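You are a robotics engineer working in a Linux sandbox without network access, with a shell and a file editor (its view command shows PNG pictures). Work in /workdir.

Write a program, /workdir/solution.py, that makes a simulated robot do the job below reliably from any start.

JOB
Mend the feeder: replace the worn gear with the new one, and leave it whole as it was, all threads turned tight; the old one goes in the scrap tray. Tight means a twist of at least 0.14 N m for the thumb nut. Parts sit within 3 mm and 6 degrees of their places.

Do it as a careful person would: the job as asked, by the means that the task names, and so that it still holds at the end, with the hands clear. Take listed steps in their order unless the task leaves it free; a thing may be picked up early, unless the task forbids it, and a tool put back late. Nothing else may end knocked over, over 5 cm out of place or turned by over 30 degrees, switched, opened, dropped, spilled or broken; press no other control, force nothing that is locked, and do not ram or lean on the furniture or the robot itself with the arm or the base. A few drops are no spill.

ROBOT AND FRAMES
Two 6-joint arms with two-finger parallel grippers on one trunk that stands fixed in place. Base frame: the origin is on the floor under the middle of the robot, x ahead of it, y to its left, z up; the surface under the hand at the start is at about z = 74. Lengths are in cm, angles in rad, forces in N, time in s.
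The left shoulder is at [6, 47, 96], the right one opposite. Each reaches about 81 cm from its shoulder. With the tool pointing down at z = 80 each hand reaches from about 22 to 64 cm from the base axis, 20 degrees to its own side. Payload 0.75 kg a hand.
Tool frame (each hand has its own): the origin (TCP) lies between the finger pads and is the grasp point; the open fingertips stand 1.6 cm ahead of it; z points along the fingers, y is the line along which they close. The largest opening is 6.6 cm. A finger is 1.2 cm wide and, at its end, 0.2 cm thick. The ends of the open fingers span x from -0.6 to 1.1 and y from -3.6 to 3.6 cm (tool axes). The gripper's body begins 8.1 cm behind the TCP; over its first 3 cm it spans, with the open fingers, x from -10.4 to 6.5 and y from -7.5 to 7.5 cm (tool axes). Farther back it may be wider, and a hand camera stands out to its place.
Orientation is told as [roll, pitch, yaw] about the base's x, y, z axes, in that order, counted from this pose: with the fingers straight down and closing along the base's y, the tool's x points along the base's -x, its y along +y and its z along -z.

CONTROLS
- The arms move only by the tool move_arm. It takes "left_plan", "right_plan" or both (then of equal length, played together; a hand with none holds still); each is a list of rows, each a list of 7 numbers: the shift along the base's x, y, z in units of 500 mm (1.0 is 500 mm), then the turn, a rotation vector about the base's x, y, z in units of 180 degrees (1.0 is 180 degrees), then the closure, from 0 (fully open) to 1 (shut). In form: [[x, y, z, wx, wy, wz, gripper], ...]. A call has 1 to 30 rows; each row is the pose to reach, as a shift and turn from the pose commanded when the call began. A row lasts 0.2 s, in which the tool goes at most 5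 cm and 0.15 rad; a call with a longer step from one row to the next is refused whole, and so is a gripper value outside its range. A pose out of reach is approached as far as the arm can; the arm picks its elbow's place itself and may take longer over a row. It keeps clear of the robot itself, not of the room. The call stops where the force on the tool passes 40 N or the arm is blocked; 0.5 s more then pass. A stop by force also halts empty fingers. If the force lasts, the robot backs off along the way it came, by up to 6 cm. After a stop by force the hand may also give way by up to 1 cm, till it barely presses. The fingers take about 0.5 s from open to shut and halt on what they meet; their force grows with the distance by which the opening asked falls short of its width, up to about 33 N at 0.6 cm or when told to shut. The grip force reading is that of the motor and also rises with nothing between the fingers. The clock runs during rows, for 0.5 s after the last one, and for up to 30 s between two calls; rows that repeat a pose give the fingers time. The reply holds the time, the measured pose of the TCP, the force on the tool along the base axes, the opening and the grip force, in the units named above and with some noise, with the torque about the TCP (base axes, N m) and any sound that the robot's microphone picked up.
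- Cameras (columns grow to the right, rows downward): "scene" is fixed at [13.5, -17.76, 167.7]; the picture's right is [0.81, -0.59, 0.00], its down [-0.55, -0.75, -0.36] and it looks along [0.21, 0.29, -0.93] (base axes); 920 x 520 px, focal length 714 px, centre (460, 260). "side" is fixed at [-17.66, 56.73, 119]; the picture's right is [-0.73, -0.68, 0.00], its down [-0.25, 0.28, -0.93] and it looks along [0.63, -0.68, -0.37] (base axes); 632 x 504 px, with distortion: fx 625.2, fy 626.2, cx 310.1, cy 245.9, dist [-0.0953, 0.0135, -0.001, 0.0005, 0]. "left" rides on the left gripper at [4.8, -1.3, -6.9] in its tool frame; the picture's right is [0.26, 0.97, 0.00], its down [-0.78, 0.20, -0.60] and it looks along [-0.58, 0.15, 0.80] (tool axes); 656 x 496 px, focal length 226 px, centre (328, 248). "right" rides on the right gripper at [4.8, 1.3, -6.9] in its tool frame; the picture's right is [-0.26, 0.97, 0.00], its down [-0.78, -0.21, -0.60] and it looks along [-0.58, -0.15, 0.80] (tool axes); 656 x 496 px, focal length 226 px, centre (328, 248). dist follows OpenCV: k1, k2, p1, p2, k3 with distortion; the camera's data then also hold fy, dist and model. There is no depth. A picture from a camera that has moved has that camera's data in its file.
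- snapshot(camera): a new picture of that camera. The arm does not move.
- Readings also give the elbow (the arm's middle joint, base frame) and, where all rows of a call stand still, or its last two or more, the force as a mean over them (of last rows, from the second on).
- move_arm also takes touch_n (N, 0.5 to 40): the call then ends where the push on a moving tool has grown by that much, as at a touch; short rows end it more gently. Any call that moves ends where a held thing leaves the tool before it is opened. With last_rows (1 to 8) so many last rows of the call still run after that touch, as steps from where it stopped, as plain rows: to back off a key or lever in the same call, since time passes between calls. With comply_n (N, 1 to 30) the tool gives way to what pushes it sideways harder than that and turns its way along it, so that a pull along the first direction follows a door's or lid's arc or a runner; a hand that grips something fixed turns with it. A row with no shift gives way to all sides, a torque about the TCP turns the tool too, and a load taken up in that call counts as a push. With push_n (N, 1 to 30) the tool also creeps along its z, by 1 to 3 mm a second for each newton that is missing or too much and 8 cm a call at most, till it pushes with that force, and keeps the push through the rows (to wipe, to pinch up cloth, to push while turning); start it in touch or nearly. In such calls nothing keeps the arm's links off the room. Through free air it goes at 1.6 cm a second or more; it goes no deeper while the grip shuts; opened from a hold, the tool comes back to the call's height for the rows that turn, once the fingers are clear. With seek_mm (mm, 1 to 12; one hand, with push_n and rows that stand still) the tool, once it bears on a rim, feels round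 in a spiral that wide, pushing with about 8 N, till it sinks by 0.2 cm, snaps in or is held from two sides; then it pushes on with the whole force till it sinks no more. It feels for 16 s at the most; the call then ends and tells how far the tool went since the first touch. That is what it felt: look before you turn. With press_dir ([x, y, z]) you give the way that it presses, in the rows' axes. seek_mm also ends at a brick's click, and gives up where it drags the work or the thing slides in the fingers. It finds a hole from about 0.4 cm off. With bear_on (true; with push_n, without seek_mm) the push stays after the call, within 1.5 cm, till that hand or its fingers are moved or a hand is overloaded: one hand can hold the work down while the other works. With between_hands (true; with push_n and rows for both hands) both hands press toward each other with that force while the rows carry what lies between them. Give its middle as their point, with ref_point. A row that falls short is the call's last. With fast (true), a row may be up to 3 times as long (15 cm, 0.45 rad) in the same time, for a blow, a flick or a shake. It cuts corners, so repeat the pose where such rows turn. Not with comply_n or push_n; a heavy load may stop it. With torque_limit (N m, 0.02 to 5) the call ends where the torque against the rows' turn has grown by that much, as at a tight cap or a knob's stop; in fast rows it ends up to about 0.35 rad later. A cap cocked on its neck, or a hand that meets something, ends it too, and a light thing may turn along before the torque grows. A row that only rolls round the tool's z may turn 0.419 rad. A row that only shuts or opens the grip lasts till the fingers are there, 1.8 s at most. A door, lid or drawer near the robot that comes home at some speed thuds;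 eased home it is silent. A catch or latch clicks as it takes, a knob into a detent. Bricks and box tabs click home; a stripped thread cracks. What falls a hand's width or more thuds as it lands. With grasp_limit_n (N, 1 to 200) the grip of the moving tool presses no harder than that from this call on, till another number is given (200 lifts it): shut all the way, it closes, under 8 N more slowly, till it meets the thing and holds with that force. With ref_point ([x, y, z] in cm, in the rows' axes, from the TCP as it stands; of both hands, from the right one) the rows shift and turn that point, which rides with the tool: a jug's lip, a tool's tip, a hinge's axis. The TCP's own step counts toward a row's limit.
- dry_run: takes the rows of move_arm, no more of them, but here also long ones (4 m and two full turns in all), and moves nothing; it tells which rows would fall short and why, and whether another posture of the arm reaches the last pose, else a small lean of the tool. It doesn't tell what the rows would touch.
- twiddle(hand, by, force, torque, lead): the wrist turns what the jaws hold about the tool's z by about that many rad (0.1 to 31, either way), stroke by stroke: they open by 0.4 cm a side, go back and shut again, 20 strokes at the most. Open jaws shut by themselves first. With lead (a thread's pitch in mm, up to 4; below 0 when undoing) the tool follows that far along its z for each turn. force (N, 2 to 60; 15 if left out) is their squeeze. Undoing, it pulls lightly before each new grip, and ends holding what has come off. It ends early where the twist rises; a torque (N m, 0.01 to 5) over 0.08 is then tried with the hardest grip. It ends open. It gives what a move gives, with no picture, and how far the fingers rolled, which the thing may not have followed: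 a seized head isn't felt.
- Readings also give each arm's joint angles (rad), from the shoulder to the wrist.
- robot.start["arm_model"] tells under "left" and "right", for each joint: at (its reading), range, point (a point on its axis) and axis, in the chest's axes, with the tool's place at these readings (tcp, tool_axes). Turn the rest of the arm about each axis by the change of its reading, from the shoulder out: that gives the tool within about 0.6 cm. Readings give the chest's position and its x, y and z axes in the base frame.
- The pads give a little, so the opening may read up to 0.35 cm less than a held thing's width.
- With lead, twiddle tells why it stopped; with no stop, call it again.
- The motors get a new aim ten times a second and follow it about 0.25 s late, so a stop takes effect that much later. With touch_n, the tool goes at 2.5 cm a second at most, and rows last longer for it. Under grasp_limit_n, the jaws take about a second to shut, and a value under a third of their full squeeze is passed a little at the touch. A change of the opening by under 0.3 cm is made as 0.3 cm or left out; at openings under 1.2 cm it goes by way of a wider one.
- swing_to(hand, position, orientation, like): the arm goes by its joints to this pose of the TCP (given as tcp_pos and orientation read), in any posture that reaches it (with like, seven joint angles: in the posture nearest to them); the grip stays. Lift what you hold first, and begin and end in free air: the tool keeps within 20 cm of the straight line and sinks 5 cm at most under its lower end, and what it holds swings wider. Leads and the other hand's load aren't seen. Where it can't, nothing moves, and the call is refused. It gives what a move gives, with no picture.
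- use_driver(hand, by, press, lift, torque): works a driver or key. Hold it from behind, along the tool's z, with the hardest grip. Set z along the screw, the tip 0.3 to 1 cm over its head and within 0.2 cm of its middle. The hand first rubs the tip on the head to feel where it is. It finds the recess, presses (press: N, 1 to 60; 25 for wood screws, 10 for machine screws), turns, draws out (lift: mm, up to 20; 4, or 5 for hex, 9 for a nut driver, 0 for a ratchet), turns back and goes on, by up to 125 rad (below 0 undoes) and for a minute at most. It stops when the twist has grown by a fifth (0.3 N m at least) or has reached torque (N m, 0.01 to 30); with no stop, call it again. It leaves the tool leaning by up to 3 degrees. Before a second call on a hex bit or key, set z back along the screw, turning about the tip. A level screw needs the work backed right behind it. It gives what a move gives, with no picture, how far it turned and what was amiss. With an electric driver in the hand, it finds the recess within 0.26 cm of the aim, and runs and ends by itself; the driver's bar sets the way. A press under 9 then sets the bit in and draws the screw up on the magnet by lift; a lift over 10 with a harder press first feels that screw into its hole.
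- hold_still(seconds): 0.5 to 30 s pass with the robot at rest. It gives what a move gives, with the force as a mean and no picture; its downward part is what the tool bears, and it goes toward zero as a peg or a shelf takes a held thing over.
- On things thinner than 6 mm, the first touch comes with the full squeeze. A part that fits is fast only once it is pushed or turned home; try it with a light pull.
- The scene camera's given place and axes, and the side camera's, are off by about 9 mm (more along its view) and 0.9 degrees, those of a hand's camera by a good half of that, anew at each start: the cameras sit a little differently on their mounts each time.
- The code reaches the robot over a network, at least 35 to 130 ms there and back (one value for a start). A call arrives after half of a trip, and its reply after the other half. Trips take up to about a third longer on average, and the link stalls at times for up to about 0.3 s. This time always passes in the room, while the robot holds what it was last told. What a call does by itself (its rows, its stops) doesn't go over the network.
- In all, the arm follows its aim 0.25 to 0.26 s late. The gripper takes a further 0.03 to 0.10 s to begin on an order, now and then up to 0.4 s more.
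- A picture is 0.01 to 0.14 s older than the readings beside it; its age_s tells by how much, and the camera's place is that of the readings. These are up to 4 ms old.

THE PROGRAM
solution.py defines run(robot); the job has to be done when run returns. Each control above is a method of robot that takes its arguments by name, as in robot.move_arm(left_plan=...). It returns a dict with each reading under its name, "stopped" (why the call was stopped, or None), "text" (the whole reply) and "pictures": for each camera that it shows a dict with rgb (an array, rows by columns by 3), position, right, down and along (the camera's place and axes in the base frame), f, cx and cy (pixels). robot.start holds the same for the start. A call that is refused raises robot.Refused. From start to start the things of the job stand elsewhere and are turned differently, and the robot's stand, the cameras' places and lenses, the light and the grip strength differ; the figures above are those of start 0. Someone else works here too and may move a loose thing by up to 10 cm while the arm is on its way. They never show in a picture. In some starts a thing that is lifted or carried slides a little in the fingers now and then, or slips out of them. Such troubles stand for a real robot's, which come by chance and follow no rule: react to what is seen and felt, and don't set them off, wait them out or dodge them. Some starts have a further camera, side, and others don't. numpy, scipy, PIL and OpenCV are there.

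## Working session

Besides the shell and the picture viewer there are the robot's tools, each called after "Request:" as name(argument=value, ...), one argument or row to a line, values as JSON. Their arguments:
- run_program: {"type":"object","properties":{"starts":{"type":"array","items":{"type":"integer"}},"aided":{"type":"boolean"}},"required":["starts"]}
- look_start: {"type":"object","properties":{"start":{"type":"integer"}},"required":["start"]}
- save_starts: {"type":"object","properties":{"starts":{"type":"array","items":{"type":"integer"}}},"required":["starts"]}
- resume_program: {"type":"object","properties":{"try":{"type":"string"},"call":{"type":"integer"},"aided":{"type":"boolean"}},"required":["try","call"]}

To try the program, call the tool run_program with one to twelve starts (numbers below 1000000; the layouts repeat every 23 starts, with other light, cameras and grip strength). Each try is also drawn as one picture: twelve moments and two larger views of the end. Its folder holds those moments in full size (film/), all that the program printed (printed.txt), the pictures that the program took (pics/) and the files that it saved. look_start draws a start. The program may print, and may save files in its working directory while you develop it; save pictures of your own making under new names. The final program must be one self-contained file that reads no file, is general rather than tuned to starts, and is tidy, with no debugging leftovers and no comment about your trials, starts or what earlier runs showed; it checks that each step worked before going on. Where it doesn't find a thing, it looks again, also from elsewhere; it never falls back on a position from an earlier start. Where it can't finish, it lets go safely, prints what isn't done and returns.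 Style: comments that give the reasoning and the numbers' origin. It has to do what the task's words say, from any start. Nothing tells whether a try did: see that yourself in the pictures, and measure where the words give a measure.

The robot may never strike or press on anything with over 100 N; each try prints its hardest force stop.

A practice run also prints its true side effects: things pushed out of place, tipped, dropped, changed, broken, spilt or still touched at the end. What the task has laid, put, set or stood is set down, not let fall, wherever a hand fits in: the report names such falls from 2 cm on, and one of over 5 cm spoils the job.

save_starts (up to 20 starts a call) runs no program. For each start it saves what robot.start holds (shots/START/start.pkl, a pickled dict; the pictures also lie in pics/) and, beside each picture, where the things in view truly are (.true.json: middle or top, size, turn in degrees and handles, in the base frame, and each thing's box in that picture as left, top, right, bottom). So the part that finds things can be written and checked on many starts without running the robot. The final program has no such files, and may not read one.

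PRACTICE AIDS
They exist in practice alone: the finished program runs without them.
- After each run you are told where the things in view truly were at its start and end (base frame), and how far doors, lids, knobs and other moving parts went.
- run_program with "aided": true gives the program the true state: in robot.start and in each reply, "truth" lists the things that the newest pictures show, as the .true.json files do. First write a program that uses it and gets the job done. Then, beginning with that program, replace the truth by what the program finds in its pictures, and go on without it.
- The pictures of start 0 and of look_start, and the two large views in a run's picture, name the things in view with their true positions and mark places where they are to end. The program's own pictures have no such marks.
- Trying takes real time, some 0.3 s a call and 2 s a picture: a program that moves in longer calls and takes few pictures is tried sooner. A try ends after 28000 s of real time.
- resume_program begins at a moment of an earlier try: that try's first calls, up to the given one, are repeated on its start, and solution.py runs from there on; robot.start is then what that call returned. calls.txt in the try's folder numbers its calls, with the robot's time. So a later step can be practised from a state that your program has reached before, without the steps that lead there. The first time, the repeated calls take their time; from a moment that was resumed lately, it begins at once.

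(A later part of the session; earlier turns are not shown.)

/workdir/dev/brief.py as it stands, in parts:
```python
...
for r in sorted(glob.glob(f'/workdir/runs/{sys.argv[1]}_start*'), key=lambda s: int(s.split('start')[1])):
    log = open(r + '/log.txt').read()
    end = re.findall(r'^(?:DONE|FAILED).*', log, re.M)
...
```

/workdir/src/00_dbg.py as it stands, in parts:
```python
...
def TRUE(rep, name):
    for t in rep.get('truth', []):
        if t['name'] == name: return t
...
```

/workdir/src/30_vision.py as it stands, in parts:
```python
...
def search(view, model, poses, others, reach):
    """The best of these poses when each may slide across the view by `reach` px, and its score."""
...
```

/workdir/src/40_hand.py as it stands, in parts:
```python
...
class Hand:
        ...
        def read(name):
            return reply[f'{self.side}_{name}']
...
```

Request:
run_program(
  starts=[1049,1050,1051,1052,1053,1054],
  aided=true,
)

```text
start 1049: the program ran to its end; ended at 518 s after 386 calls; force stops 0; side effects: ff worn was dropped, not set down; picture: runs/027_start1049/film.png
truly, at the start (base frame, cm): new gear middle [27.8, 19.8, 75.4], turned -103.0 degrees; feeder cover middle [36.0, 10.0, 81.6], turned -90.0 degrees; thumb nut middle [36.0, 6.7, 82.7], turned -90.0 degrees; feed wheel middle [36.0, 10.0, 83.2], turned -90.0 degrees; worn gear middle [36.0, 10.0, 80.0], turned -90.0 degrees; scrap tray top [37.1, -6.3, 74.4], turned -55.0 degrees; scrap tray middle [37.1, -6.3, 75.1], turned -55.0 degrees; feeder leaflet middle [59.0, 15.4, 87.3], turned -87.0 degrees; terminal block middle [38.0, 40.2, 75.8], turned -90.0 degrees; blue fuse middle [32.5, 40.2, 75.8], turned -90.0 degrees; spares dish middle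 [27.8, 19.8, 74.6], turned -103.0 degrees; memory card middle [43.5, 43.0, 76.2], turned -90.0 degrees; terminal block middle [38.0, 45.8, 75.8], turned -90.0 degrees; red fuse middle [32.5, 45.8, 75.8], turned -90.0 degrees; module stand middle [38.0, 43.0, 74.7], turned -90.0 degrees
truly, at the end (base frame, cm): 
Trying again: the cover was dropped.
Trying again: the worn gear was dropped.
Trying again: there is no room for the gripper at the worn gear.
Trying again: there is no room for the gripper at the worn gear.
Trying again: there is no room for the gripper at the worn gear.
Trying again: there is no room for the gripper at the worn gear.
Trying again: there is no room for the gripper at the worn gear.
Trying again: there is no room for the gripper at the worn gear.
Trying again: there is no room for the gripper at the worn gear.
Trying again: there is no room for the gripper at the worn gear.
Trying again: there is no room for the gripper at the worn gear.
Trying again: there is no room for the gripper at the worn gear.
Trying again: there is no room for the gripper at the worn gear.
Not finished: all tries to scrap the worn gear have failed.

start 1050: the program ran to its end; ended at 919 s after 822 calls; force stops 0; side effects: ff worn was dropped, not set down; picture: runs/027_start1050/film.png
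truly, at the start (base frame, cm): new gear middle [28.1, 27.2, 75.4], turned -78.0 degrees; feeder cover middle [41.0, 15.0, 81.6], turned -90.0 degrees; thumb nut middle [41.0, 11.7, 82.7], turned -90.0 degrees; feed wheel middle [41.0, 15.0, 83.2], turned -90.0 degrees; worn gear middle [41.0, 15.0, 80.0], turned -90.0 degrees; scrap tray top [36.5, -1.5, 74.4], turned -64.0 degrees; scrap tray middle [36.5, -1.5, 75.1], turned -64.0 degrees; terminal block middle [43.0, 45.2, 75.8], turned -90.0 degrees; blue fuse middle [37.5, 45.2, 75.8], turned -90.0 degrees; memory card middle [48.5, 48.0, 76.2], turned -90.0 degrees; terminal block middle [43.0, 50.8, 75.8], turned -90.0 degrees; module stand middle [43.0, 48.0, 74.7], turned -90.0 degrees; red fuse middle [37.5, 50.8, 75.8], turned -90.0 degrees; feeder leaflet middle [63.6, 17.1, 87.3], turned -82.0 degrees; spares dish middle [28.1, 27.2, 74.6], turned -78.0 degrees
truly, at the end (base frame, cm): new gear middle [41.0, 15.0, 80.0], turned -75.0 degrees; feeder cover middle [41.0, 15.0, 81.6], turned -90.0 degrees; thumb nut middle [41.0, 11.7, 82.7], turned 153.0 degrees; feed wheel middle [41.0, 15.0, 83.2], turned 55.0 degrees; worn gear middle [36.4, -2.4, 75.4], turned -90.0 degrees; scrap tray top [36.5, -1.5, 74.4], turned -64.0 degrees; blue fuse middle [37.5, 45.2, 75.8], turned -90.0 degrees; red fuse middle [37.5, 50.8, 75.8], turned -90.0 degrees; terminal block middle [43.0, 45.2, 75.8], turned -90.0 degrees; terminal block middle [43.0, 50.8, 75.8], turned -90.0 degrees; module stand middle [43.0, 48.0, 74.7], turned -90.0 degrees; spares dish middle [28.1, 27.2, 74.6], turned -78.0 degrees; memory card middle [48.5, 48.0, 76.2], turned -90.0 degrees; fan bridge middle [27.0, 69.0, 74.7],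 turned -87.0 degrees; printer controller middle [43.5, 69.0, 76.5], turned -90.0 degrees
Trying again: the feed wheel was dropped.
Trying again: the thumb nut was dropped.
Trying again: the worn gear was dropped.
Trying again: the new gear was dropped.
Trying again: the thumb nut is not where it was.
Trying again: the thumb nut is not where it was.
Trying again: the thumb nut is not where it was.
Trying again: the thumb nut is not where it was.
Trying again: the thumb nut is not where it was.
Trying again: the thumb nut is not where it was.
Trying again: the thumb nut is not where it was.
Trying again: the thumb nut is not where it was.

start 1051: the program ran to its end; ended at 409 s after 311 calls; force stops 0; side effects: ff worn was dropped, not set down; picture: runs/027_start1051/film.png
truly, at the start (base frame, cm): new gear middle [41.0, 13.2, 75.4], turned -97.0 degrees; feeder cover middle [46.0, -5.0, 81.6], turned -90.0 degrees; thumb nut middle [46.0, -8.3, 82.7], turned -90.0 degrees; feed wheel middle [46.0, -5.0, 83.2], turned -90.0 degrees; worn gear middle [46.0, -5.0, 80.0], turned -90.0 degrees; scrap tray top [36.5, -4.7, 74.4], turned -72.0 degrees; scrap tray middle [36.5, -4.7, 75.1], turned -72.0 degrees; spares dish middle [41.0, 13.2, 74.6], turned -97.0 degrees; blue fuse middle [42.5, 25.2, 75.8], turned -90.0 degrees; terminal block middle [48.0, 25.2, 75.8], turned -90.0 degrees; red fuse middle [42.5, 30.8, 75.8], turned -90.0 degrees; module stand middle [48.0, 28.0, 74.7], turned -90.0 degrees; terminal block middle [48.0, 30.8, 75.8], turned -90.0 degrees; memory card middle [53.5, 28.0, 76.2], turned -90.0 degrees; feeder leaflet middle [67.7, -7.6, 87.3], turned -76.0 degrees; fan bridge middle [32.0, 49.0, 74.7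], turned -87.0 degrees
truly, at the end (base frame, cm): new gear middle [42.3, -5.5, 77.1], turned 172.0 degrees; feeder cover middle [36.7, -22.0, 74.4], turned -104.0 degrees; thumb nut middle [33.2, -12.1, 74.7], turned 83.0 degrees; feed wheel middle [44.8, -18.0, 74.8], turned -90.0 degrees; worn gear middle [34.5, -3.7, 75.4], turned 3.0 degrees; scrap tray top [36.4, -4.6, 74.4], turned -73.0 degrees; scrap tray middle [36.4, -4.6, 75.1], turned -73.0 degrees; feeder leaflet middle [67.7, -7.6, 87.3], turned -76.0 degrees; fan bridge middle [32.0, 49.0, 74.7], turned -87.0 degrees; spares dish middle [41.0, 13.2, 74.6], turned -97.0 degrees; red fuse middle [42.5, 30.8, 75.8], turned -90.0 degrees; printer controller middle [48.5, 49.0, 76.5], turned -90.0 degrees; blue fuse middle [42.5, 25.2, 75.8], turned -90.0 degrees; terminal block middle [48.0, 30.8, 75.8], turned -90.0 degrees; stepper driver middle [43.5, 66.6, 75.7], turned -86.0 degrees; terminal block middle [48.0, 25.2, 75.8], turned -90.0 degrees
Trying again: the feed wheel was dropped.
Trying again: the thumb nut was dropped.
Trying again: the cover was dropped.
Trying again: the worn gear was dropped.
Trying again: the new gear was dropped.
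Not finished: the new gear is not to be seen.

start 1052: the program ran to its end; ended at 1019 s after 911 calls; force stops 0; side effects: ff worn was dropped, not set down; picture: runs/027_start1052/film.png
truly, at the start (base frame, cm): new gear middle [32.7, 19.2, 75.4], turned -60.0 degrees; feeder cover middle [41.0, 10.0, 81.6], turned -90.0 degrees; thumb nut middle [41.0, 6.7, 82.7], turned -90.0 degrees; feed wheel middle [41.0, 10.0, 83.2], turned -90.0 degrees; scrap tray top [45.5, -1.1, 74.4], turned -65.0 degrees; scrap tray middle [45.5, -1.1, 75.1], turned -65.0 degrees; spares dish middle [32.7, 19.2, 74.6], turned -60.0 degrees; blue fuse middle [37.5, 40.2, 75.8], turned -90.0 degrees; terminal block middle [43.0, 40.2, 75.8], turned -90.0 degrees; red fuse middle [37.5, 45.8, 75.8], turned -90.0 degrees; feeder leaflet middle [66.4, 12.4, 87.3], turned -90.0 degrees; module stand middle [43.0, 43.0, 74.7], turned -90.0 degrees; terminal block middle [43.0, 45.8, 75.8], turned -90.0 degrees; memory card middle [48.5, 43.0, 76.2], turned -90.0 degrees
truly, at the end (base frame, cm): new gear middle [41.0, 10.0, 80.0], turned -59.0 degrees; feeder cover middle [32.5, 4.1, 74.4], turned -127.0 degrees; thumb nut middle [41.0, 6.7, 82.7], turned -51.0 degrees; feed wheel middle [30.3, 6.8, 74.8], turned -92.0 degrees; worn gear middle [44.7, 0.4, 75.4], turned 157.0 degrees; scrap tray top [45.5, -1.1, 74.4], turned -65.0 degrees; scrap tray middle [45.5, -1.1, 75.1], turned -65.0 degrees; spares dish middle [32.7, 19.2, 74.6], turned -60.0 degrees; feeder leaflet middle [66.4, 12.4, 87.3], turned -90.0 degrees; terminal block middle [43.0, 40.2, 75.8], turned -90.0 degrees; blue fuse middle [37.5, 40.2, 75.8], turned -90.0 degrees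; module stand middle [43.0, 43.0, 74.7], turned -90.0 degrees; memory card middle [48.5, 43.0, 76.2], turned -90.0 degrees; terminal block middle [43.0, 45.8, 75.8], turned -90.0 degrees
Trying again: the thumb nut was dropped.
Trying again: the cover was dropped.
Trying again: the worn gear was dropped.
Trying again: there is no room for the gripper at the cover.
Trying again: the thumb nut is hard to turn, but not down.
Trying again: the thumb nut is hard to turn, but not down.
Trying again: the thumb nut is hard to turn, but not down.
Trying again: the thumb nut is hard to turn, but not down.
Trying again: the thumb nut is hard to turn, but not down.
Trying again: the thumb nut is hard to turn, but not down.
Trying again: the thumb nut is hard to turn, but not down.
Trying again: the thumb nut is hard to turn, but not down.
Trying again: the thumb nut is hard to turn, but not down.
Trying again: the thumb nut is hard to turn, but not down.
Trying again: the thumb nut is hard to turn, but not down.
Trying again: the thumb nut is hard to turn, but not down.
Not finished: all tries to fasten the thumb nut have failed.

start 1053: the program ran to its end; ended at 1073 s after 903 calls; force stops 0; side effects: none; picture: runs/027_start1053/film.png
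truly, at the start (base frame, cm): new gear middle [44.9, 24.4, 75.4], turned -72.0 degrees; feeder cover middle [46.0, 10.0, 81.6], turned -90.0 degrees; thumb nut middle [46.0, 6.7, 82.7], turned -90.0 degrees; feed wheel middle [46.0, 10.0, 83.2], turned -90.0 degrees; worn gear middle [46.0, 10.0, 80.0], turned -90.0 degrees; scrap tray top [49.6, -5.3, 74.4], turned -122.0 degrees; scrap tray middle [49.6, -5.3, 75.1], turned -122.0 degrees; spares dish middle [44.9, 24.4, 74.6], turned -72.0 degrees; blue fuse middle [42.5, 40.2, 75.8], turned -90.0 degrees; terminal block middle [48.0, 40.2, 75.8], turned -90.0 degrees
truly, at the end (base frame, cm): new gear middle [46.0, 10.0, 80.0], turned -71.0 degrees; feeder cover middle [46.1, 10.0, 81.6], turned -90.0 degrees; thumb nut middle [46.0, 6.7, 82.7], turned -58.0 degrees; feed wheel middle [46.0, 10.0, 83.2], turned 171.0 degrees; worn gear middle [48.6, -6.3, 75.4], turned -51.0 degrees; scrap tray top [49.7, -5.2, 74.4], turned -122.0 degrees; red fuse middle [42.5, 45.8, 75.8], turned -90.0 degrees; blue fuse middle [42.5, 40.2, 75.8], turned -90.0 degrees; terminal block middle [48.0, 45.8, 75.8], turned -90.0 degrees; terminal block middle [48.0, 40.2, 75.8], turned -90.0 degrees; module stand middle [48.0, 43.0, 74.7], turned -90.0 degrees; fan bridge middle [32.0, 64.0, 74.7], turned -87.0 degrees; memory card middle [53.5, 43.0, 76.2], turned -90.0 degrees; spares dish middle [44.9, 24.4, 74.6], turned -72.0 degrees; printer controller middle [48.5, 64.0, 76.5], turned -90.0 degrees
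Trying again: the feed wheel was dropped.
Trying again: the thumb nut was dropped.
Trying again: the cover was dropped.
Trying again: the worn gear was dropped.
Trying again: the worn gear is not where it was.
Trying again: the cover is not where it was.
Trying again: the cover is not where it was.
Trying again: the cover is not where it was.
Trying again: the cover is not where it was.
Trying again: the cover is not where it was.
Trying again: the cover is not where it was.
Trying again: the cover is not where it was.
Trying again: the cover is not where it was.
Trying again: the cover is not where it was.

start 1054: the program ran to its end; ended at 424 s after 287 calls; force stops 0; side effects: ff worn on the floor; ff worn was dropped, not set down; picture: runs/027_start1054/film.png
truly, at the start (base frame, cm): new gear middle [35.1, 22.7, 75.4], turned -53.0 degrees; feeder cover middle [46.0, 10.0, 81.6], turned -90.0 degrees; thumb nut middle [46.0, 6.7, 82.7], turned -90.0 degrees; feed wheel middle [46.0, 10.0, 83.2], turned -90.0 degrees; worn gear middle [46.0, 10.0, 80.0], turned -90.0 degrees; scrap tray top [33.5, 7.7, 74.4], turned 58.0 degrees; scrap tray middle [33.5, 7.7, 75.1], turned 58.0 degrees; blue fuse middle [42.5, 40.2, 75.8], turned -90.0 degrees; terminal block middle [48.0, 40.2, 75.8], turned -90.0 degrees; spares dish middle [35.1, 22.7, 74.6], turned -53.0 degrees; red fuse middle [42.5, 45.8, 75.8], turned -90.0 degrees; terminal block middle [48.0, 45.8, 75.8], turned -90.0 degrees; feeder leaflet middle [64.0, 9.2, 87.3], turned -92.0 degrees; memory card middle [53.5, 43.0, 76.2], turned -90.0 degrees; module stand middle [48.0, 43.0, 74.7], turned -90.0 degrees
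truly, at the end (base frame, cm): new gear middle [35.1, 22.7, 75.4], turned -53.0 degrees; feeder cover middle [30.8, 35.4, 74.4], turned -90.0 degrees; thumb nut middle [43.4, 28.6, 74.7], turned -176.0 degrees; feed wheel middle [47.1, 24.0, 74.8], turned -85.0 degrees; worn gear middle [28.0, 16.0, 1.0], turned -81.0 degrees; scrap tray top [33.5, 7.7, 74.4], turned 58.0 degrees; spares dish middle [35.1, 22.7, 74.6], turned -53.0 degrees; scrap tray middle [33.5, 7.7, 75.1], turned 58.0 degrees; blue fuse middle [42.5, 40.2, 75.8], turned -90.0 degrees; terminal block middle [48.0, 40.2, 75.8], turned -90.0 degrees; red fuse middle [42.5, 45.8, 75.8], turned -90.0 degrees; module stand middle [48.0, 43.0, 74.7], turned -90.0 degrees; terminal block middle [48.0, 45.8, 75.8], turned -90.0 degrees; memory card middle [53.5, 43.0, 76.2], turned -90.0 degrees; feeder leaflet middle [64.0, 9.2, 87.3], turned -92.0 degrees; fan bridge middle [32.0, 64.0, 74.7], turned -87.0 degrees
Trying again: the feed wheel was dropped.
Trying again: the thumb nut was dropped.
Trying again: the worn gear was dropped.
Trying again: the worn gear is not where it was.
Trying again: the worn gear is not where it was.
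Trying again: the worn gear is not where it was.
Not finished: the worn gear is not to be seen.
```

```bash
cd /workdir; cat > dev/story.py <<'E'
"""story.py run [from] [n]: the log around mishaps, compact"""
import sys,re
L=open(sys.argv[1]+'/log.txt').read().split('\n'); out=[]; pic=''
for i,l in enumerate(L):
    if l.startswith('PIC'): pic=l[4:8]; continue
    if l.startswith('      TRUE'):
        if L[i-1].startswith(('spot','sight','sits')):
            m=re.search(r'TRUE \w+ (\[.*?\]) est-true (\[.*?\]) yaw (\S+) tilt (\S+)',l); out[-1]+=f'  TRUE {m[1]} tilt {m[4]}'
        continue
    if l.startswith('shut'): l='shut '+l.split()[1]+' w '+re.search(r' w (\S+)',l)[1]
    elif l.startswith('spot'): l=pic+' '+l.split(' moved')[0]
    elif l.startswith(('sight','sits')): l=pic+' '+l[:105]
    elif not l.startswith(('MOVE','MISHAP','DROP','lay','stance','put_on','FAILED','DONE','TURN')): continue
    out.append(l)
out=[re.sub(r'\s+',' ',re.sub(r'(\d\.\d\d)\d*',r'\1',l)) for l in out]
a=next((i for i,l in enumerate(out) if re.search(sys.argv[2],l)),0) if len(sys.argv)>2 else 0
print('\n'.join(out[a:a+(int(sys.argv[3]) if len(sys.argv)>3 else 999)]))
E
R=runs/027_start; python3 dev/story.py ${R}1049 'DROP worn' 10; echo; python3 dev/story.py ${R}1050 'MOVE put on nut' 22; echo;  python3 dev/story.py ${R}1051 'DROP new' 14; echo; python3 dev/story.py ${R}1052 'MOVE put on cover' 10; echo; python3 dev/story.py ${R}1053 'DROP worn' 40;  echo; python3 dev/story.py ${R}1054 'DROP worn' 8
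```

```text
DROP worn [ 0.65 -13.48 14.35]
MISHAP the worn gear was dropped #221
MOVE find worn #226
k017 sight worn ['0.79 [ 2.47 -8.18]', '0.76 [ 2.9 -8.85]', '0.54 [ 2.9 -8.85]', '0.42 [ 2.51 -8.03]', '0.41
MOVE scrap worn #229
stance worn yaw -105.17 lean 0.00 to axis 0.00 room 0.79 cost 4.50
k018 spot worn 1.66 tilt 96.00 [ 3.74 -8.48 1.05]
stance worn yaw -160.11 lean 38.00 to axis 58.00 room -0.03 cost 17.30
MISHAP there is no room for the gripper at the worn gear #233
MOVE find worn #240

MOVE put on nut #355
stance nut yaw -29.57 lean 20.00 to axis 20.00 room 1.77 cost 3.84
k034 spot nut 1.34 tilt 180.00 [-5.81 2.62 1.43] TRUE [-5.8 2.7 0.01] tilt 180
stance nut yaw -164.57 lean 38.00 to axis 142.00 room 1.37 cost 21.93
k035 spot nut 1.76 tilt 180.00 [-6.16 2.59 1.3 ] TRUE [-5.8 2.7 0.01] tilt 180
k036 spot nut 1.57 tilt 180.00 [-6.15 2.64 1.21] TRUE [-5.8 2.7 0.01] tilt 180
shut #383 w 2.08
lay nut [-11.49 -3.14 0. ] -89.57 lean 38.00 tilt 104.43 margin 0.70 True room 4.72
k038 spot nut 1.04 tilt 90.00 [-11.2 -4.49 1.07] TRUE [-10.9 -3.9 0.41] tilt 90
MISHAP the thumb nut is not where it was #401
MOVE find nut #406
k039 sight nut ['0.77 [-16.08 7.36]', '0.73 [-10.92 -3.3 ]', '0.73 [-10.92 -3.31]', '0.54 [-10. 16.18]' TRUE [-10.9 -3.9 0.41] tilt 90
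MOVE put on nut #409
stance nut yaw -89.57 lean 4.50 to axis 4.50 room 3.31 cost 1.81
k040 spot nut 0.93 tilt 90.00 [-14. 6. 0.98] TRUE [-10.9 -3.9 0.41] tilt 90
MISHAP the thumb nut is not where it was #413
MOVE find nut #418
k041 sight nut ['0.69 [-10.92 -3.31]', '0.69 [-10.92 -3.31]', '0.66 [-16.21 7.43]', '0.56 [-10. 16.18]' TRUE [-10.9 -3.9 0.41] tilt 90
MOVE put on nut #421
stance nut yaw -89.57 lean 0.00 to axis 0.00 room 2.20 cost 0.00
k042 spot nut 1.29 tilt 90.00 [-10.96 -3.57 1.03] TRUE [-10.9 -3.9 0.41] tilt 90
stance nut yaw -91.39 lean 19.00 to axis 71.00 room 2.31 cost 9.91

DROP new [-0.05 -0.34 14.85]
MISHAP the new gear was dropped #293
k024 sits new 0.09 5 [ 0.01 -0. 0.07] TRUE [-3.7 -0.5 2.11] tilt 94
MOVE find new #300
k025 sight new ['0.24 [-1.35 21.22]']
k026 sight new ['0.18 [-1.62 20.64]']
k027 sight new []
k028 sight new ['0.37 [-1.43 20.32]', '0.34 [-1.44 20.47]', '0.33 [-2.16 12.11]', '0.33 [-2.17 12.11]', '0.32 
FAILED the new gear is not to be seen

MOVE put on cover #280
stance cover yaw -127.28 lean 0.00 to axis 0.00 room -0.17 cost 10.65
MISHAP there is no room for the gripper at the cover #280
k023 sits cover 0.63 94 [-0.2 0.03 0.46] TRUE [-8.5 -5.9 0. ] tilt 180
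MOVE put on nut #288
stance nut yaw -90.19 lean 0.00 to axis 0.00 room 4.50 cost 0.00
k024 spot nut 1.57 tilt 0.00 [ 1.95 24.92 0.02] TRUE [ 1.9 24.8 0.01] tilt 0
k025 spot nut 1.71 tilt 0.00 [ 1.94 24.96 0.08] TRUE [ 1.9 24.8 0.01] tilt 0
shut #307 w 2.05
put_on nut aside 0.08 over 0.57

DROP worn [ -9.32 -11.02 14.31]
MISHAP the worn gear was dropped #201
MOVE find worn #207
k015 sight worn ['0.89 [-9.06 -4.53]', '0.81 [-9.06 -4.51]', '0.74 [-9.06 -4.53]', '0.73 [-8.69 7.42]', '0.73 TRUE [-9.2 -4.8 0.01] tilt 0
MOVE scrap worn #210
stance worn yaw -30.25 lean 6.00 to axis 6.00 room 0.65 cost 8.53
k018 spot worn 1.28 tilt 0.00 [-7.49 -6.26 0.03] TRUE [-17.5 -1.1 0.01] tilt 0
k019 spot worn 1.10 tilt 0.00 [-7.5 -6.34 0.05] TRUE [-17.5 -1.1 0.01] tilt 0
MISHAP the worn gear is not where it was #227
MOVE find worn #232
k020 sight worn ['0.93 [-17.17 -0.89]', '0.84 [-16.96 -0.59]', '0.78 [-17.17 -0.89]', '0.78 [-17.17 -0.89] TRUE [-17.5 -1.1 0.01] tilt 0
MOVE scrap worn #235
stance worn yaw -90.29 lean 4.00 to axis 4.00 room 4.13 cost 0.95
k021 spot worn 1.95 tilt 0.00 [-17.62 -1.06 -0.02] TRUE [-17.5 -1.1 0.01] tilt 0
k022 spot worn 1.81 tilt 0.00 [-17.61 -1.07 -0.06] TRUE [-17.5 -1.1 0.01] tilt 0
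shut #251 w 1.44
stance worn yaw -120.24 lean 3.14 to axis 3.14 room 1.82 cost 0.96
k023 spot tray 1.68 tilt 0.00 [ 3.71 -15.63 -0.14]
stance worn yaw -120.24 lean 3.60 to axis 3.60 room 1.79 cost 1.04
k024 spot worn 1.82 tilt 0.00 [ 2.63 -16.51 0.26] TRUE [ 2.6 -16.3 0.41] tilt 0
MOVE put on new #273
stance new yaw -90.24 lean 0.00 to axis 0.00 room 3.50 cost 0.00
k025 spot new 1.91 tilt 0.00 [-1.12 14.54 0.45] TRUE [-1.1 14.4 0.41] tilt 0
k026 spot new 1.92 tilt 0.00 [-1.15 14.61 0.53] TRUE [-1.1 14.4 0.41] tilt 0
shut #292 w 1.44
put_on new aside 0.02 over 0.03
k030 sits new 0.91 62 [0.02 0.04 0.2 ] TRUE [0. 0. 5.01] tilt 0
MOVE put on cover #336
stance cover yaw -84.67 lean 0.00 to axis 0.00 room 0.05 cost 8.80
k031 spot cover 0.70 tilt 0.00 [-8.47 0.64 -0.01] TRUE [-8.2 4.4 0.9] tilt 12
MISHAP the cover is not where it was #340
MOVE find cover #345
k032 sight cover ['1.02 [-7.72 4.33]', '1.02 [-7.72 4.33]', '0.87 [-7.72 4.33]', '0.87 [-7.72 4.33]'] TRUE [-8.2 4.4 0.9] tilt 12
MOVE put on cover #348
stance cover yaw -90.11 lean 0.00 to axis 0.00 room 0.06 cost 8.64
k033 spot cover 1.07 tilt 0.00 [-8.3 4.47 0.17] TRUE [-8.2 4.4 0.9] tilt 12
MISHAP the cover is not where it was #352
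MOVE find cover #358
k034 sight cover ['0.86 [-7.72 4.34]', '0.86 [-7.72 4.34]', '0.71 [-7.72 4.34]', '0.71 [-7.72 4.34]'] TRUE [-8.2 4.4 0.9] tilt 12
MOVE put on cover #361

DROP worn [-12.55 -2.68 11.68]
MISHAP the worn gear was dropped #215
MOVE find worn #221
k016 sight worn ['0.44 [-11.52 8.05]', '0.44 [-11.53 8.05]', '0.34 [-6.27 12.04]', '0.31 [-16.24 14.8 ]',
k017 sight worn ['0.40 [-10.99 7.91]', '0.37 [-10.53 16.84]', '0.32 [-15.84 13.06]', '0.32 [-14.94 13.47]
k018 sight worn ['0.34 [-11.53 8.09]', '0.32 [-11.16 7.79]', '0.24 [-7.1 9.33]', '0.09 [7.46 4.97]']
k019 sight worn ['0.54 [-6.08 11.52]', '0.48 [-6.16 11.49]', '0.39 [-15.29 13.02]', '0.39 [-5.69 11.1 ]', '0. TRUE [-18. 6. -73.99] tilt 0
MOVE scrap worn #232
```

```bash
cd /workdir; R=runs/027_start; python3 dev/kv.py v/t6.png 4 1.3 150,60,510,380 ${R}1049/k018* ${R}1050/k034* ${R}1050/k038* ${R}1050/k042* ${R}1051/k024* ${R}1051/k026* ${R}1052/k023* ${R}1053/k018* ${R}1053/k031* ${R}1053/k033* ${R}1050/k040* ${R}1052/k024*; python3 dev/kv.py v/t7.png 2 1 - ${R}1049/k017* ${R}1051/k025* ${R}1052/k0[12]*scene* ${R}1053/k032* ${R}1050/k039*;  python3 dev/story.py ${R}1050 'k042 spot' 45 | grep -v -E 'MOVE|MISHAP'
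```

```text
k042 spot nut 1.29 tilt 90.00 [-10.96 -3.57 1.03] TRUE [-10.9 -3.9 0.41] tilt 90
stance nut yaw -91.39 lean 19.00 to axis 71.00 room 2.31 cost 9.91
k043 spot nut 1.53 tilt 90.00 [-11.08 -3.54 0.97] TRUE [-10.9 -3.9 0.41] tilt 90
k044 spot nut 0.87 tilt 90.00 [-10.55 -4.04 0.98] TRUE [-10.9 -3.9 0.41] tilt 90
k045 sight nut ['0.76 [-16.12 7.5 ]', '0.73 [-10.95 -3.32]', '0.72 [-10.92 -3.31]', '0.57 [-10.91 -4.43]' TRUE [-10.9 -3.9 0.41] tilt 90
stance nut yaw -89.57 lean 4.77 to axis 4.77 room 3.45 cost 1.91
k046 spot nut 0.81 tilt 90.00 [-13.99 7.32 1.08] TRUE [-10.9 -3.9 0.41] tilt 90
k047 sight nut ['0.69 [-10.95 -3.32]', '0.69 [-10.96 -3.33]', '0.65 [-15.83 7.38]', '0.58 [-10. 16.18]' TRUE [-10.9 -3.9 0.41] tilt 90
stance nut yaw -89.57 lean 0.00 to axis 0.00 room 2.20 cost 0.00
k048 spot nut 1.31 tilt 90.00 [-10.94 -3.35 1.04] TRUE [-10.9 -3.9 0.41] tilt 90
stance nut yaw -90.97 lean 19.00 to axis 71.00 room 2.32 cost 9.91
k049 spot nut 1.51 tilt 90.00 [-10.95 -3.33 1. ] TRUE [-10.9 -3.9 0.41] tilt 90
k050 spot nut 0.89 tilt 90.00 [-10.23 -3.98 0.99] TRUE [-10.9 -3.9 0.41] tilt 90
k051 sight nut ['0.74 [-15.93 7.27]', '0.73 [-10.93 -3.31]', '0.73 [-10.92 -3.31]', '0.54 [-10.91 -4.4 ]' TRUE [-10.9 -3.9 0.41] tilt 90
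stance nut yaw -89.57 lean 3.86 to axis 3.86 room 3.27 cost 1.55
k052 spot nut 0.87 tilt 90.00 [-13.63 6.07 0.99] TRUE [-10.9 -3.9 0.41] tilt 90
k053 sight nut ['0.70 [-10.96 -3.32]', '0.70 [-10.96 -3.32]', '0.66 [-16.24 7.51]', '0.58 [-10. 16.18]' TRUE [-10.9 -3.9 0.41] tilt 90
stance nut yaw -89.57 lean 0.00 to axis 0.00 room 2.20 cost 0.00
k054 spot nut 1.31 tilt 90.00 [-10.93 -3.27 1.04] TRUE [-10.9 -3.9 0.41] tilt 90
stance nut yaw -90.91 lean 19.00 to axis 71.00 room 2.32 cost 9.91
k055 spot nut 1.50 tilt 90.00 [-10.96 -3.32 1. ] TRUE [-10.9 -3.9 0.41] tilt 90
k056 spot nut 1.09 tilt 90.00 [-11.11 -3.33 1.04] TRUE [-10.9 -3.9 0.41] tilt 90
k057 sight nut ['0.77 [-16.12 7.34]', '0.73 [-10.92 -3.31]', '0.73 [-10.92 -3.31]', '0.55 [-17.55 13.76]' TRUE [-10.9 -3.9 0.41] tilt 90
stance nut yaw -89.57 lean 4.79 to axis 4.79 room 3.29 cost 1.92
k058 spot nut 0.91 tilt 90.00 [-17.69 7.71 1.06] TRUE [-10.9 -3.9 0.41] tilt 90
k059 sight nut ['0.68 [-10.92 -3.31]', '0.68 [-10.92 -3.31]', '0.65 [-15.87 7.37]', '0.52 [-8.92 9.65]', TRUE [-10.9 -3.9 0.41] tilt 90
stance nut yaw -89.57 lean 0.00 to axis 0.00 room 2.20 cost 0.00
```

View /workdir/v/t6.png

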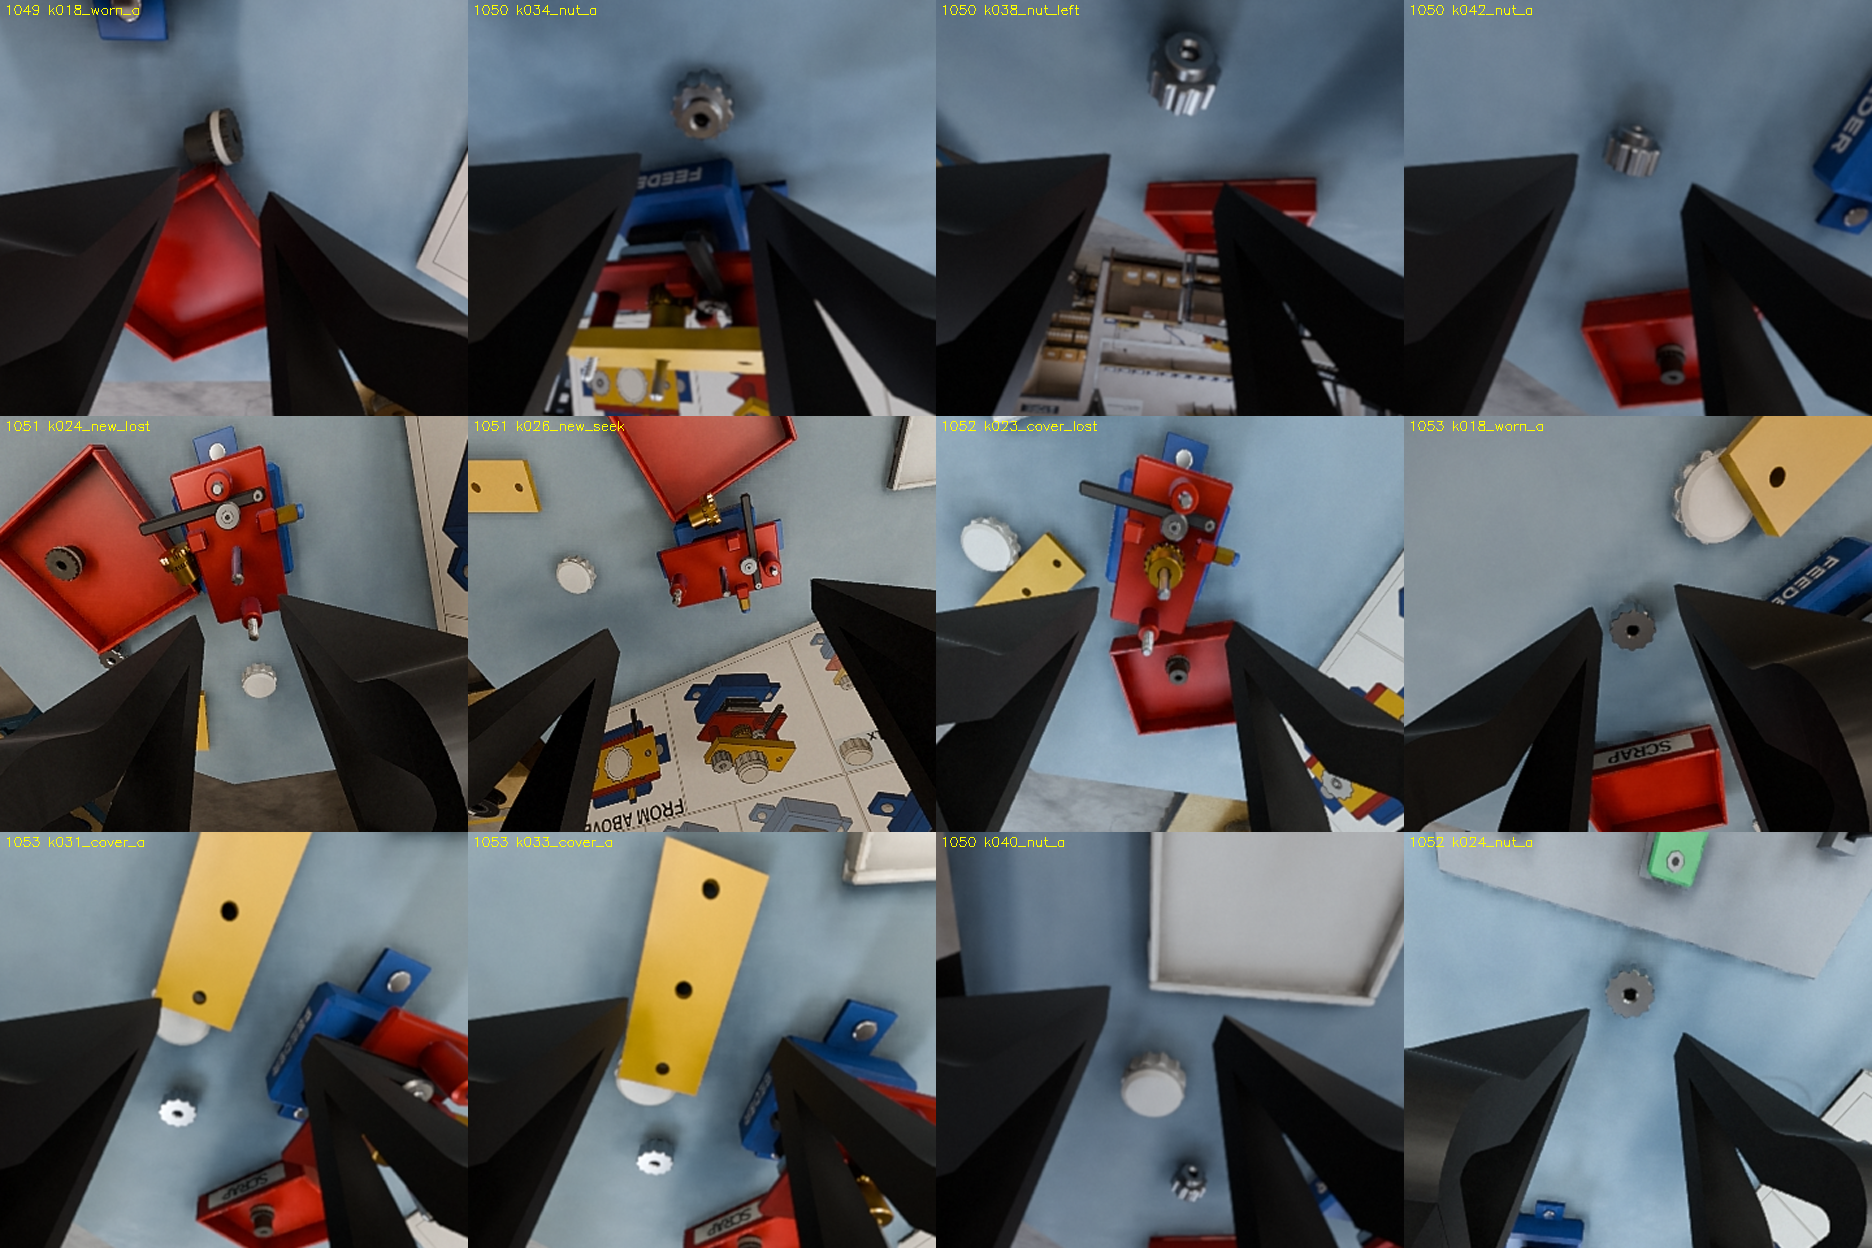

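```bash
cd /workdir; for r in 017_start0 024_start1018 024_start1019 024_start1025 024_start1027 024_start1033 025_start1039; do echo "== $r"; grep -v -E '^   step|^fixed|^held|^PIC' runs/$r/log.txt | grep -B3 -A7 -m1 'MISHAP.*slipped' | grep -E 'MOVE|NOTE|TRUE|MISHAP|^lay|sits' | cut -c1-125; done; python3 dev/story.py runs/027_start1050 'DROP wheel' 5;  python3 dev/story.py runs/027_start1050 'MOVE put on wheel' 5
```

```text
== 017_start0
lay worn [-14.58  -9.02   0.  ] -0.36 room 7.50
NOTE 228 left stopped in row 12 (left hand): the held thing left the tool; the commanded pose is now the measured one ['stopp
MISHAP the worn gear slipped out of the fingers #228
MOVE worn tray #232
      TRUE worn [-14.4   -8.7    0.01] est-true [-0.21 -0.07 -0.01] yaw -70.00 tilt 0 est tilt 0.00
== 024_start1018
lay cover [-0.02 15.62  0.  ] 0.14 room 10.00
NOTE 186 left stopped in row 12 (left hand): the held thing left the tool; the commanded pose is now the measured one ['stopp
MISHAP the cover slipped out of the fingers #186
MOVE find cover #190
      TRUE cover [ 1.  15.5  0. ] est-true [ 0.09  0.09 -0.  ] yaw -94.00 tilt 0 est tilt 0.00
MOVE scrap worn #193
lay worn [-16.02  -6.38   0.  ] 0.14 room 5.15
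      TRUE worn [-16.    -6.2    3.01] est-true [ 0.05 -0.24 -0.16] yaw -88.00 tilt 1 est tilt 1.58
== 024_start1019
      TRUE cover [-15.5  -9.3   0. ] est-true [-0.1   0.37 -0.01] yaw -90.00 tilt 0 est tilt 0.21
NOTE 378 right stopped in row 6 (right hand): the held thing left the tool; the commanded pose is now the measured one ['stop
MISHAP the cover slipped out of the fingers #378
MOVE find cover #382
      TRUE cover [-12.2  -9.5   0. ] est-true [ 0.08  0.31 -0.  ] yaw -156.00 tilt 0 est tilt 0.02
MOVE put on cover #385
      TRUE cover [-12.2  -9.5   0. ] est-true [-0.11  0.37 -0.07] yaw -156.00 tilt 0 est tilt 0.16
== 024_start1025
lay wheel [-11.56  -3.21   0.  ] -0.12 room 5.22
      TRUE wheel [-11.4  -3.4  -0. ] est-true [0.07 0.23 2.65] yaw -74.00 tilt 0 est tilt 0.83
NOTE 39 right stopped in row 1 (right hand): the held thing left the tool; the commanded pose is now the measured one ['stopp
MISHAP the feed wheel slipped out of the fingers #39
MOVE find wheel #43
      TRUE wheel [-11.4  -3.4  -0. ] est-true [-0.18 -0.01 -0.  ] yaw -74.00 tilt 0 est tilt 0.00
MOVE take off nut #46
== 024_start1027
      TRUE new [-12.9   12.2    0.41] est-true [0.09 0.05 0.09] yaw -78.00 tilt 0 est tilt 0.29
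NOTE 257 left stopped in row 5 (left hand): the held thing left the tool; the commanded pose is now the measured one ['stoppe
MISHAP the new gear slipped out of the fingers #257
MOVE find new #261
      TRUE new [-13.9   11.9    0.41] est-true [ 0.14  0.03 -0.01] yaw -78.00 tilt 0 est tilt 0.01
MOVE put on new #264
      TRUE new [-13.9   11.9    0.41] est-true [ 0.03 -0.01  0.07] yaw -78.00 tilt 0 est tilt 0.24
== 024_start1033
NOTE 240 left stopped in row 5 (left hand): the held thing left the tool; the commanded pose is now the measured one ['heard:
MISHAP the worn gear slipped out of the fingers #240
MOVE find worn #245
== 025_start1039
      TRUE cover [-13.9 -12.2   0. ] est-true [0.11 0.09 0.05] yaw -90.00 tilt 0 est tilt 0.40
MOVE scrap worn #204
MISHAP the worn gear slipped out of the fingers #225
sits worn 1.00 32 [-0.02 -0.04  0.09]
      TRUE worn [0.   0.   5.01] est-true [-0.01 -0.03  0.08] yaw -101.00 tilt 0 est tilt 0.41
MOVE scrap worn #233
      TRUE worn [ -0.5  -13.5    5.91] est-true [ 0.19  0.08 -0.01] yaw -102.00 tilt 1 est tilt 0.50
DROP wheel [-11.3 -3.67 13.33]
MISHAP the feed wheel was dropped #33
MOVE find wheel #38
k006 sight wheel ['0.95 [-14.8 2.26]', '0.94 [-14.86 2.22]', '0.78 [-14.8 2.26]', '0.78 [-14.86 2.22 TRUE [-14.8 2.3 -0. ] tilt 0
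MOVE take off nut #41
MOVE put on wheel #744
stance wheel yaw -89.57 lean 0.00 to axis 0.00 room 4.30 cost 0.00
k074 spot wheel 1.68 tilt 0.00 [-14.9 2.15 -0.09] TRUE [-14.8 2.3 -0. ] tilt 0
k075 spot wheel 1.52 tilt 0.00 [-14.95 2.12 -0.1 ] TRUE [-14.8 2.3 -0. ] tilt 0
shut #762 w 3.04
```

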